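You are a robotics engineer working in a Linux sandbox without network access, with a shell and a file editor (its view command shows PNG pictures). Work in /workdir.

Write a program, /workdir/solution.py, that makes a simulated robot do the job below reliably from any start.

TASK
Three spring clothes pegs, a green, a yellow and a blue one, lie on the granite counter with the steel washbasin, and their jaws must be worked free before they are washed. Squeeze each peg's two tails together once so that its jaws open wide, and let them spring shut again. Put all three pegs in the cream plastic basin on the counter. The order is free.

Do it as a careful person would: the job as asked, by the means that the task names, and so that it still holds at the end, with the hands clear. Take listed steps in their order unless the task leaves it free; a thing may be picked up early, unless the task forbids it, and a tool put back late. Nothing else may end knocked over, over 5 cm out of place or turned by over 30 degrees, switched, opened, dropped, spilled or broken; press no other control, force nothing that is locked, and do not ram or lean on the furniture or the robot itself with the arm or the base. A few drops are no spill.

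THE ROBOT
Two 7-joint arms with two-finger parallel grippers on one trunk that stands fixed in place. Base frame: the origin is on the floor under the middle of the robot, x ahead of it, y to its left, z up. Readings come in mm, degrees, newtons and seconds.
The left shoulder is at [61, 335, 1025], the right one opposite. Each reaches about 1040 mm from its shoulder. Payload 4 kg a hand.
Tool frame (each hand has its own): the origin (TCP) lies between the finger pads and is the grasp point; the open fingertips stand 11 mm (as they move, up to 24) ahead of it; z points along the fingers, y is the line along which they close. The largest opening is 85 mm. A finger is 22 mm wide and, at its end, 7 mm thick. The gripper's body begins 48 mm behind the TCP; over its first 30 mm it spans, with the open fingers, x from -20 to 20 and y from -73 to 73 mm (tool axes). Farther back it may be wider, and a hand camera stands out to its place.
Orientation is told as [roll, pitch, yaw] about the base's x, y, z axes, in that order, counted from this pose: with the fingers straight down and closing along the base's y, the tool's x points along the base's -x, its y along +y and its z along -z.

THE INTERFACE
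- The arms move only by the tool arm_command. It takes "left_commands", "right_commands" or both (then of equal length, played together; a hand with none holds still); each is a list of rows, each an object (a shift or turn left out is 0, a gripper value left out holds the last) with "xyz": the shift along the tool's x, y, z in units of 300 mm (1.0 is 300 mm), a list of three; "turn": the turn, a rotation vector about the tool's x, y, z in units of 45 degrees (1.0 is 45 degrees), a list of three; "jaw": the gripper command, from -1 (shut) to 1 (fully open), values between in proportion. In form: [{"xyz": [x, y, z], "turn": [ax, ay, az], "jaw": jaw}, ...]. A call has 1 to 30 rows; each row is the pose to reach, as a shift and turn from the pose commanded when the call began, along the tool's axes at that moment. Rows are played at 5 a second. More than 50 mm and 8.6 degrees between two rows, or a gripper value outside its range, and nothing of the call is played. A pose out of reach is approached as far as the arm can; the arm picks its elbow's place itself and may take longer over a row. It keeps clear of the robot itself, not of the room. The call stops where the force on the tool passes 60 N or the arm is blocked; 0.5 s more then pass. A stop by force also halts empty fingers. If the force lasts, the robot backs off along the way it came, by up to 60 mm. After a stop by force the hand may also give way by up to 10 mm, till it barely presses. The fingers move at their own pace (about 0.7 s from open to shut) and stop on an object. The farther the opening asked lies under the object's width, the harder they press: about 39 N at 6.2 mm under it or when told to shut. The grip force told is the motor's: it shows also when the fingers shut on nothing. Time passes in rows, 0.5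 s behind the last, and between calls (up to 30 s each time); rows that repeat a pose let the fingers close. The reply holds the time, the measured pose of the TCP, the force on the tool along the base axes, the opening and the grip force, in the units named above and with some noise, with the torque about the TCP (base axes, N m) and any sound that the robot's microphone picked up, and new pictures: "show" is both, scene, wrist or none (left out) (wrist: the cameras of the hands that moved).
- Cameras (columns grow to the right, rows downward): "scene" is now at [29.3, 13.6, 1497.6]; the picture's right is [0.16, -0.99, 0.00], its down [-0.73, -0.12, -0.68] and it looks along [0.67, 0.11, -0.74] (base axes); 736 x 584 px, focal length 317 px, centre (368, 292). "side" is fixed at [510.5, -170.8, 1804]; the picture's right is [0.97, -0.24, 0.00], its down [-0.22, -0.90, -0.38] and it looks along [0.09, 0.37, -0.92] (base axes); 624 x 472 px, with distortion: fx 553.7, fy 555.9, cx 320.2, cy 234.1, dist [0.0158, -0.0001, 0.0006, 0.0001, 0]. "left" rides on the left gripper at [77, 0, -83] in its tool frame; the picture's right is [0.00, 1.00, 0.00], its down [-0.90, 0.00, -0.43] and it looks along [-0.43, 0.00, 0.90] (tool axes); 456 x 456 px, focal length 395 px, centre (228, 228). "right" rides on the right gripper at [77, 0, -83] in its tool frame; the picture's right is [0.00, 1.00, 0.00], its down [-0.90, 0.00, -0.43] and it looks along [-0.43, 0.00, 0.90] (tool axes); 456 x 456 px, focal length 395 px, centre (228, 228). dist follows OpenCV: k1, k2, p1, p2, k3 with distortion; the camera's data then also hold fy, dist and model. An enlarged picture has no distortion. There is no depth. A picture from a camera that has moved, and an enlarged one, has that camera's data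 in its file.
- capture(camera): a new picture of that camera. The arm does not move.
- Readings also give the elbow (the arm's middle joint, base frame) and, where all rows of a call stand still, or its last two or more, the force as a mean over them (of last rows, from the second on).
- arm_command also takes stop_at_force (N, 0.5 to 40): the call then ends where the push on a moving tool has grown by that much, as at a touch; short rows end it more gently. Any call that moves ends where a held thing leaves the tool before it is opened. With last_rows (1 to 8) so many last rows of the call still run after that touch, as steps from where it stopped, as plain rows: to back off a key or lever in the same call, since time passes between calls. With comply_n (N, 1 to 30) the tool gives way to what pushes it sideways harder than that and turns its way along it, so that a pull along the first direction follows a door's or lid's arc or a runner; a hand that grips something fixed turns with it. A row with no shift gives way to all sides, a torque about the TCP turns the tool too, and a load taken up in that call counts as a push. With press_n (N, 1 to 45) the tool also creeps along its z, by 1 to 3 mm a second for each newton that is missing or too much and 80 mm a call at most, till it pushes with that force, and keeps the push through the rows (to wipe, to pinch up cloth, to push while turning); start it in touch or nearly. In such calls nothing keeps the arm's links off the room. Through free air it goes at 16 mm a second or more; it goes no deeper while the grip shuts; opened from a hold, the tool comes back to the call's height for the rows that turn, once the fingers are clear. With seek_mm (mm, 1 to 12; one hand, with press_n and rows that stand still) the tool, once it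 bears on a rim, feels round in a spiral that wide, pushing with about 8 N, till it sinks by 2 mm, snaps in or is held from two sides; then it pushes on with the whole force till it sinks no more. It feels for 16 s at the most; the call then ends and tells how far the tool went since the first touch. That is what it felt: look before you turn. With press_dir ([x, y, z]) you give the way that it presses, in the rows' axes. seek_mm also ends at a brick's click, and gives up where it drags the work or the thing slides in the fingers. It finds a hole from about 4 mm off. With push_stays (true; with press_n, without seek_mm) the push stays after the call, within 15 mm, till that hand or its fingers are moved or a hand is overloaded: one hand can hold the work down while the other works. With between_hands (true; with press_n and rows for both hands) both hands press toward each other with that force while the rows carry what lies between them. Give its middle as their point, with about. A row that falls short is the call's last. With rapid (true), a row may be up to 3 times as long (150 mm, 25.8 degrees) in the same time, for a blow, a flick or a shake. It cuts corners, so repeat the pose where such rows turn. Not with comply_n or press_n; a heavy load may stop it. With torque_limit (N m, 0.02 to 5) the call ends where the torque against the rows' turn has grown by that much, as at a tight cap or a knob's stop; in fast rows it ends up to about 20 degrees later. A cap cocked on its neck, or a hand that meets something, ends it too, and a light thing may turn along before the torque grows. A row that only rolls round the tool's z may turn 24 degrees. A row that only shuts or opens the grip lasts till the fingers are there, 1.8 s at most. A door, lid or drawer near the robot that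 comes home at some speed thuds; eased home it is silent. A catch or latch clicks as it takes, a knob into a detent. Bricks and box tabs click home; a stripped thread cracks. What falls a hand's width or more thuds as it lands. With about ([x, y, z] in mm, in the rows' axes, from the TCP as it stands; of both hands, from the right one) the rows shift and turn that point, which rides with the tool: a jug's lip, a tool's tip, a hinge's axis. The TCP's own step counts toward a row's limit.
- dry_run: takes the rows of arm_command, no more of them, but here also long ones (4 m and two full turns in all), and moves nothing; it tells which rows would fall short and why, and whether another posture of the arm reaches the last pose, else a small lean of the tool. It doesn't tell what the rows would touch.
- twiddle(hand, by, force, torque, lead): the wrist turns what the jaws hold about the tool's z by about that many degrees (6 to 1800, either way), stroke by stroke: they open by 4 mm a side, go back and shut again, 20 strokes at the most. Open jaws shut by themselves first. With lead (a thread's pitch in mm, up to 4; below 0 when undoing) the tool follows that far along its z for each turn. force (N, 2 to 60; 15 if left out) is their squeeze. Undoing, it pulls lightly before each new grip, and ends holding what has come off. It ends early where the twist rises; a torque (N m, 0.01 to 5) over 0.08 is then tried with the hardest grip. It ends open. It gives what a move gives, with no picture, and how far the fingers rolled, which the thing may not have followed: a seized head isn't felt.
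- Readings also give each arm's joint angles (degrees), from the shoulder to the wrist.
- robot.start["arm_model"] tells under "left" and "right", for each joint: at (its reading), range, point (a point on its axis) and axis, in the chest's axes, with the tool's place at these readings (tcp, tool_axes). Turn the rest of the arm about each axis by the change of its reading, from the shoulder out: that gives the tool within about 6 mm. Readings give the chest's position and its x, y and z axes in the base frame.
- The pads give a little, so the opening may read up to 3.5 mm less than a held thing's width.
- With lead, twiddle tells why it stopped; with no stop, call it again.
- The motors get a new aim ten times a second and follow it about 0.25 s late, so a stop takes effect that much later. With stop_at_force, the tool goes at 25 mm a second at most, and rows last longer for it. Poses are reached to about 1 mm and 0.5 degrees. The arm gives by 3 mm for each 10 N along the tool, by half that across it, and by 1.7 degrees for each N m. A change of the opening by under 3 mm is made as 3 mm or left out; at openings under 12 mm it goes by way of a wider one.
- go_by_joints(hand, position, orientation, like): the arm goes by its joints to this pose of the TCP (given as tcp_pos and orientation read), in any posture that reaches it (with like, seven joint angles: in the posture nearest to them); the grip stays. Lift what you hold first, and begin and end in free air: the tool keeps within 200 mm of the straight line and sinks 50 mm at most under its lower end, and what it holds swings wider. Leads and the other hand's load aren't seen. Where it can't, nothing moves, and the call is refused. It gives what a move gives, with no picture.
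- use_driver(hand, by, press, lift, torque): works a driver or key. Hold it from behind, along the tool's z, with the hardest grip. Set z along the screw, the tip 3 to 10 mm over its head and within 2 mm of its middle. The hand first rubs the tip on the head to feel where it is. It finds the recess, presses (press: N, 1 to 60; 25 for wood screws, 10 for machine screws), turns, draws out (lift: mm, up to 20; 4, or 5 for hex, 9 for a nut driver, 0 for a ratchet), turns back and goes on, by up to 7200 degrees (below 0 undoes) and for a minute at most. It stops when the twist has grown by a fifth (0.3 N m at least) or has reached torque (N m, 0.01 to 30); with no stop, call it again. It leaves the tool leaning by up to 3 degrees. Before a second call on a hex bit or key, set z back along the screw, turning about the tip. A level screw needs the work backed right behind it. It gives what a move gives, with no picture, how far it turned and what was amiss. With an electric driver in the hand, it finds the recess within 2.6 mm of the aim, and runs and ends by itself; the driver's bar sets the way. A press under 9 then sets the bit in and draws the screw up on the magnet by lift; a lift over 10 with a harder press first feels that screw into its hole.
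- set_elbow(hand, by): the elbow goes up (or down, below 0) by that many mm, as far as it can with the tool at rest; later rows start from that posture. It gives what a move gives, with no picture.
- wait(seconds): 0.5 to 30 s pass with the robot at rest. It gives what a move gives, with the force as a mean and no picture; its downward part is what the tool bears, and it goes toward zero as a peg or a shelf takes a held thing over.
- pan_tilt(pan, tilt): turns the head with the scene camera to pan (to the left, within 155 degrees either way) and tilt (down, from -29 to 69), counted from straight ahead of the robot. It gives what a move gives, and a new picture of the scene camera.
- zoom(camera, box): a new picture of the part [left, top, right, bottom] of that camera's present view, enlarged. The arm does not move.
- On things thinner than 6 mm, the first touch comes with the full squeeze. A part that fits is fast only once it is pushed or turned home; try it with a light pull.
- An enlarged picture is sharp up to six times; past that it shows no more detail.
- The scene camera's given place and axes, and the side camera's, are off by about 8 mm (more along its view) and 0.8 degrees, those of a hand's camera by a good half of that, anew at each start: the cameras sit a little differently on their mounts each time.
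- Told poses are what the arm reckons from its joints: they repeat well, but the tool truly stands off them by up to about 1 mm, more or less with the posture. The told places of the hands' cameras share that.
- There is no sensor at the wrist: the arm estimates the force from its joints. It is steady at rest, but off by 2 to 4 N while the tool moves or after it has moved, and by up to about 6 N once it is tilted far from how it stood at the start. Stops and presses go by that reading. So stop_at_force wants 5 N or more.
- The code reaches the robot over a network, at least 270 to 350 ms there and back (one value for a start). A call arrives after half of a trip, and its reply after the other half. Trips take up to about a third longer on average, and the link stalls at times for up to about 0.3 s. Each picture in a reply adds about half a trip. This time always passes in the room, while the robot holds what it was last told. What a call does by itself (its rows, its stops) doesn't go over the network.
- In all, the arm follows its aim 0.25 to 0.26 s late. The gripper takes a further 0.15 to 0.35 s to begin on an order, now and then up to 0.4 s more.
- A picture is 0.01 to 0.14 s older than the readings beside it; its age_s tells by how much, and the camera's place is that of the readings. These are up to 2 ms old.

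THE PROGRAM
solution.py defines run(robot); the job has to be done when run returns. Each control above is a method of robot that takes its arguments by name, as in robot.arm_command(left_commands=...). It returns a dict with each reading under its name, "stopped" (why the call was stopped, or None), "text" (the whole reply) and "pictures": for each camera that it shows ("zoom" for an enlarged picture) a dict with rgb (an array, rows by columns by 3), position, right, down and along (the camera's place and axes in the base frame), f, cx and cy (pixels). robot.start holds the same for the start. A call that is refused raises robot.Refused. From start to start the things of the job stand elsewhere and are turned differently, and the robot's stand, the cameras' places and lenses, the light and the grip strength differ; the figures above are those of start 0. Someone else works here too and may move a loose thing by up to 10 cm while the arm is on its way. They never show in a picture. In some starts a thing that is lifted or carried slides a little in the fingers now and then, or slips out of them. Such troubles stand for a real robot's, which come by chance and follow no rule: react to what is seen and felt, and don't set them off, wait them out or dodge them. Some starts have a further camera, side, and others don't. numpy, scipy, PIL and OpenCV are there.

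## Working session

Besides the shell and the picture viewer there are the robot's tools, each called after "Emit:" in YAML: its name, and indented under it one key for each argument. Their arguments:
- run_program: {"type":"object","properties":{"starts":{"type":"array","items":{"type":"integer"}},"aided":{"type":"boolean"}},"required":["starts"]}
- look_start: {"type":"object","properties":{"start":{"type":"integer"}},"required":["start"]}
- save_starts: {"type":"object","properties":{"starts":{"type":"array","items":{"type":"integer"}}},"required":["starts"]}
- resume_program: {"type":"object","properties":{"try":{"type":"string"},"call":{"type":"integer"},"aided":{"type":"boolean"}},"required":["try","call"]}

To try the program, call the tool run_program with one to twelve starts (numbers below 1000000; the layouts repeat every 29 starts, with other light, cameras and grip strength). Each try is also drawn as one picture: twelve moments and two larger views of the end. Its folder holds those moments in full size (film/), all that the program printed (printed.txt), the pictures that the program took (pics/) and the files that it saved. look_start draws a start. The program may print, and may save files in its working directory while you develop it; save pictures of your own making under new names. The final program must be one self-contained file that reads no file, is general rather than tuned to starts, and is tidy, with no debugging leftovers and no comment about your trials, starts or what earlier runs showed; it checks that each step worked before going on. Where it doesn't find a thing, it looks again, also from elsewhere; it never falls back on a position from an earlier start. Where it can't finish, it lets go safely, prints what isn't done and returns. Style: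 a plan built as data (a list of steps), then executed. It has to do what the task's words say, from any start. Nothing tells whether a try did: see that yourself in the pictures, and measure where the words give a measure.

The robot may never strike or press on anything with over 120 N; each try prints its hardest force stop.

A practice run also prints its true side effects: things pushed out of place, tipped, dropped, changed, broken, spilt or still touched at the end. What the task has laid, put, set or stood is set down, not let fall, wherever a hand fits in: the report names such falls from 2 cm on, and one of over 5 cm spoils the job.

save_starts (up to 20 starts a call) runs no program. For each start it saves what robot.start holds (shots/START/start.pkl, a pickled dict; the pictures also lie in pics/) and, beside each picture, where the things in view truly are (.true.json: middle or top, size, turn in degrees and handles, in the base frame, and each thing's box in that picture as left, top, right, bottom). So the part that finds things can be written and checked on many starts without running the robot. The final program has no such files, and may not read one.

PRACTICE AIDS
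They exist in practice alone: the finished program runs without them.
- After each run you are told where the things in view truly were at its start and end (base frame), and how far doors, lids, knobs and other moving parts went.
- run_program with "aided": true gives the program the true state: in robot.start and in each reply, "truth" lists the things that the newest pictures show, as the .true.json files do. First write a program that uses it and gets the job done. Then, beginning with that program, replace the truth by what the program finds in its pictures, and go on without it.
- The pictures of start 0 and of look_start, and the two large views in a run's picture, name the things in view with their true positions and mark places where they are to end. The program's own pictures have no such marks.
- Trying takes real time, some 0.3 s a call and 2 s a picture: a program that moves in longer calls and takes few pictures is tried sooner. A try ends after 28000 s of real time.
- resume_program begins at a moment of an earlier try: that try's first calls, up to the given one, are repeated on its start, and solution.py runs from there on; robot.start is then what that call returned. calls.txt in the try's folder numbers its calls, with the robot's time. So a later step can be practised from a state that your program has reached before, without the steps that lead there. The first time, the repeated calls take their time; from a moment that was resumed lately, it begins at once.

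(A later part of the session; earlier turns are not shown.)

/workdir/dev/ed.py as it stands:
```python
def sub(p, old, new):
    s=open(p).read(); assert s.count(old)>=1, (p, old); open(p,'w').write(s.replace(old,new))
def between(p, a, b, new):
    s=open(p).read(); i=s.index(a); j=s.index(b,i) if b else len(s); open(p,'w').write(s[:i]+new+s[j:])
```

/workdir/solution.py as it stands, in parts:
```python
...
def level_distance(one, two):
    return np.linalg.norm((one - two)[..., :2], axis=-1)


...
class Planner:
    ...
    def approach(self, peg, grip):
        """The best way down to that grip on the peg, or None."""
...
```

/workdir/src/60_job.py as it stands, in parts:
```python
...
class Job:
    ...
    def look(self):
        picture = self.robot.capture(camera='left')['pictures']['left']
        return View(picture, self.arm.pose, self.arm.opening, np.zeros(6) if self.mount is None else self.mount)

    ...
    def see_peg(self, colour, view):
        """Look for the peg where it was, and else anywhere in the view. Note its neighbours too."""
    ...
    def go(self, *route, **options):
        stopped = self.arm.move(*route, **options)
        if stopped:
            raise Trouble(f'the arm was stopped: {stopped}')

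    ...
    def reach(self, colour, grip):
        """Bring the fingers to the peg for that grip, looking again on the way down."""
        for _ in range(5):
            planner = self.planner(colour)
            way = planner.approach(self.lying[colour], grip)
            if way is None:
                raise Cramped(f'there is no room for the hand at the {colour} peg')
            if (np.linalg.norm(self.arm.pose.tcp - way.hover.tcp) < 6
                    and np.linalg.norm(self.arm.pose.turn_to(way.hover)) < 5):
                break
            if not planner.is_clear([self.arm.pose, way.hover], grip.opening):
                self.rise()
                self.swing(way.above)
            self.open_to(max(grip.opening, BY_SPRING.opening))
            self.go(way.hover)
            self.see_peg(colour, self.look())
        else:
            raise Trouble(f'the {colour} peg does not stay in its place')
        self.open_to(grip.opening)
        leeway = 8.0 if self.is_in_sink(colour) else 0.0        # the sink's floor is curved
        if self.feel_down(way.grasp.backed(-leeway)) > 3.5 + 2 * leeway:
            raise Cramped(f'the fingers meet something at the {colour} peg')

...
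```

View /workdir/v/b.png

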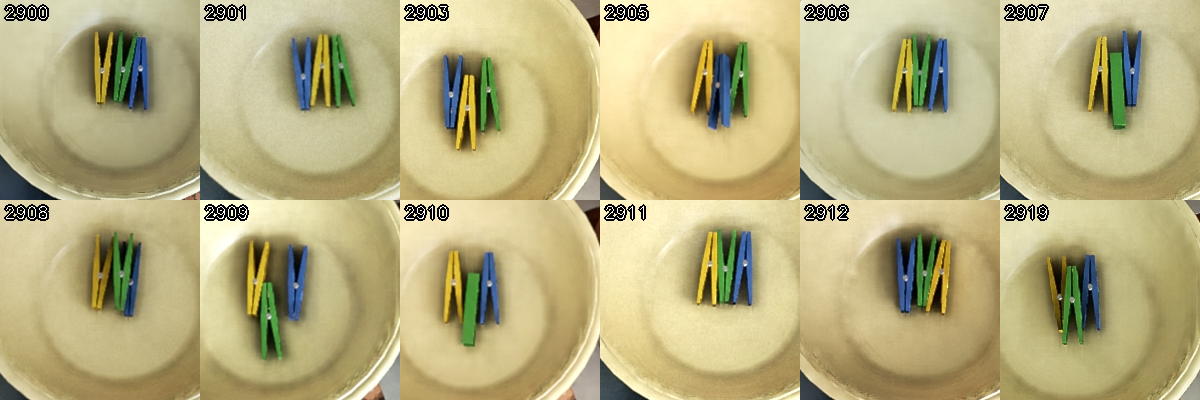

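```bash
cd /workdir && python - <<'EOF'
import glob,cv2,numpy as np
ims=[]
for s,ids in [(2901,(30,34,47,131,139,149,160)),(2909,(109,))]:
    for i in ids:
        im=cv2.resize(cv2.imread(f'runs/021_start{s}/pics/{i:03d}_left.png'),(300,300),interpolation=cv2.INTER_AREA)
        t=f'{s} #{i}'; cv2.putText(im,t,(4,20),0,0.6,(0,0,0),4); cv2.putText(im,t,(4,20),0,0.6,(255,255,255),1); ims.append(im)
cv2.imwrite('v/a.png',np.vstack([np.hstack(ims[i:i+4]) for i in (0,4)]))
EOF
```

```text
(no output)
```

View /workdir/v/a.png

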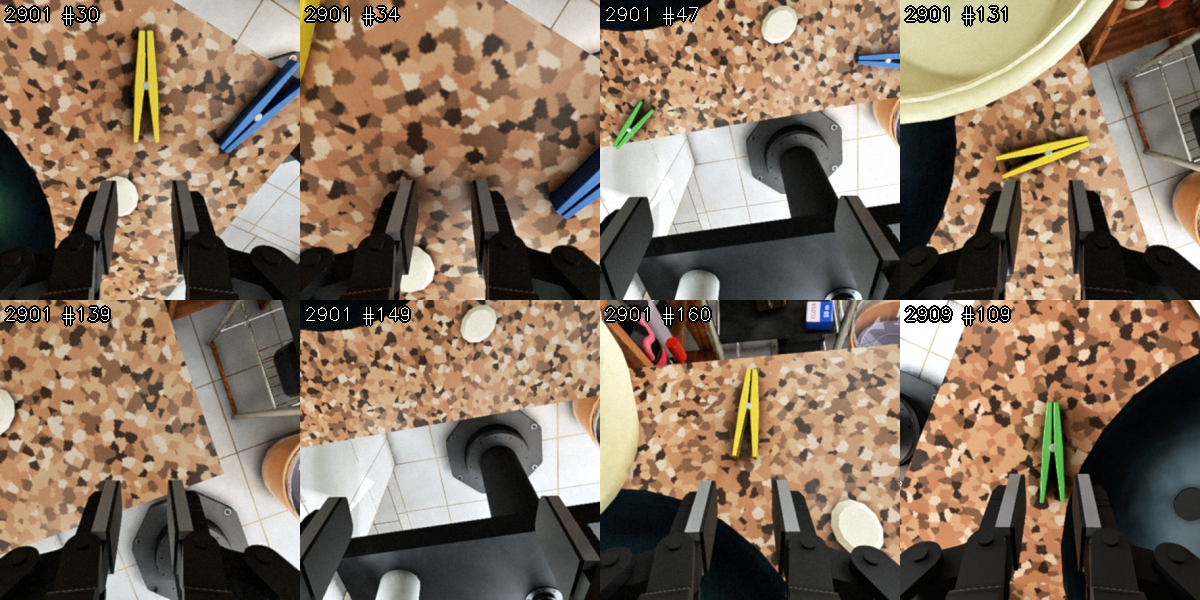

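```bash
cd /workdir && cp solution.py dev/solution_24of24.py && python3 - <<'EOF'
import sys; sys.path.insert(0,'dev')
from ed import *
sub('src/60_job.py', '''        for _ in range(5):
            planner = self.planner(colour)
            way = planner.approach(self.lying[colour], grip)
''', '''        steady_looks = 0
        for _ in range(5):
            planner, peg = self.planner(colour), self.lying[colour]
            way = planner.approach(peg, grip)
''')
sub('src/60_job.py', '''            self.go(way.hover)
            self.see_peg(colour, self.look())
        else:
''', '''            self.go(way.hover)
            if steady_looks == 2:       # two grips may be equally good: keep to this one
                break
            self.see_peg(colour, self.look())
            steady_looks = steady_looks + 1 if level_distance(peg.spring, self.lying[colour].spring) < 3 else 0
        else:
''')
EOF
dev/build.sh final; awk 'length>120{print FILENAME": "FNR": "length}' solution.py; diff dev/solution_24of24.py solution.py; rm -rf dev/src_v5; cp -r src dev/src_v5
```

```text
1104 solution.py
911a912
>         steady_looks = 0
913,914c914,915
<             planner = self.planner(colour)
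<             way = planner.approach(self.lying[colour], grip)
---
>             planner, peg = self.planner(colour), self.lying[colour]
>             way = planner.approach(peg, grip)
924a926,927
>             if steady_looks == 2:       # two grips may be equally good: keep to this one
>                 break
925a929
>             steady_looks = steady_looks + 1 if level_distance(peg.spring, self.lying[colour].spring) < 3 else 0
```

Emit:
run_program:
  starts: [2909]

```text
start 2909: the program ran to its end; ended at 276 s after 111 calls; force stops 0; side effects: none; picture: runs/022_start2909/film.png
truly, at the start (base frame, mm): clothes peg jaw middle [575.0, 273.0, 866.0], turned to -0.0 degrees (shut 0.0, open 17.0); clothes peg middle [567.0, 268.0, 866.0], turned 114.0 degrees; small basin middle [815.0, 62.0, 913.0], turned -90.0 degrees; clothes peg jaw middle [640.0, 75.0, 866.0], turned to -0.0 degrees (shut 0.0, open 17.0); clothes peg middle [648.0, 70.0, 866.0], turned -129.0 degrees; clothes peg jaw middle [558.0, 41.0, 866.0], turned to -0.0 degrees (shut 0.0, open 17.0); clothes peg middle [550.0, 36.0, 866.0], turned 112.0 degrees; body lotion pump middle [547.0, 506.0, 1030.0], slid to -0.0 (shut 0.0, open 13.0); soap sliver middle [575.0, 137.0, 863.0], turned -60.0 degrees; hand wash pump middle [625.0, 509.0, 1000.0], slid to -0.0 (shut 0.0, open 13.0); body lotion bottle middle [550.0, 510.0, 933.0], turned -40.0 degrees; nail brush middle [597.0, 434.0, 888.0], turned -28.0 degrees; hand wash bottle middle [625.0, 512.0, 918.0], turned -10.0 degrees
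truly, at the end (base frame, mm): clothes peg jaw middle [803.0, 65.0, 870.0], turned to -0.0 degrees (shut 0.0, open 17.0); clothes peg middle [805.0, 74.0, 870.0], turned -16.0 degrees; small basin middle [815.0, 62.0, 913.0], turned -90.0 degrees; clothes peg jaw middle [846.0, 75.0, 870.0], turned to -0.0 degrees (shut 0.0, open 17.0); clothes peg middle [844.0, 66.0, 870.0], turned 159.0 degrees; clothes peg jaw middle [831.0, 40.0, 870.0], turned to -0.0 degrees (shut 0.0, open 17.0); clothes peg middle [829.0, 31.0, 870.0], turned 161.0 degrees; soap sliver middle [575.0, 137.0, 863.0], turned -60.0 degrees; disinfectant bottle middle [1044.0, 88.0, 979.0], turned -65.0 degrees; wooden spatula middle [905.0, -300.0, 1032.0], turned -85.0 degrees; soap box middle [965.0, -272.0, 1050.0], turned -80.0 degrees
truly, parts that move: clothes peg jaw turns from 0 (shut) to 17 (open) degrees: -0 at the start, -0 to 17 on the way, -0 at the end; clothes peg jaw turns from 0 (shut) to 17 (open) degrees: -0 at the start, -0 to -0 on the way, -0 at the end; clothes peg jaw turns from 0 (shut) to 17 (open) degrees: -0 at the start, -0 to -0 on the way, -0 at the end; body lotion pump slides from 0 (shut) to 13 (open) mm: -0 at the start, -0 to -0 on the way, -0 at the end; hand wash pump slides from 0 (shut) to 13 (open) mm: -0 at the start, -0 to -0 on the way, -0 at the end; clothes peg jaw turns from 0 (shut) to 17 (open) degrees: 17 at the start, 17 to 17 on the way, 17 at the end; clothes peg jaw turns from 0 (shut) to 17 (open) degrees: -0 at the start, -0 to -0 on the way, -0 at the end; clothes peg jaw turns from 0 (shut) to 17 (open) degrees: -0 at the start, -0 to -0 on the way, -0 at the end
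The tails of the yellow peg were squeezed together to 8.4 mm.
The tails of the blue peg were squeezed together to 8.0 mm.
The tails of the green peg were squeezed together to 8.4 mm.
All three pegs are squeezed and lie in the basin.
```

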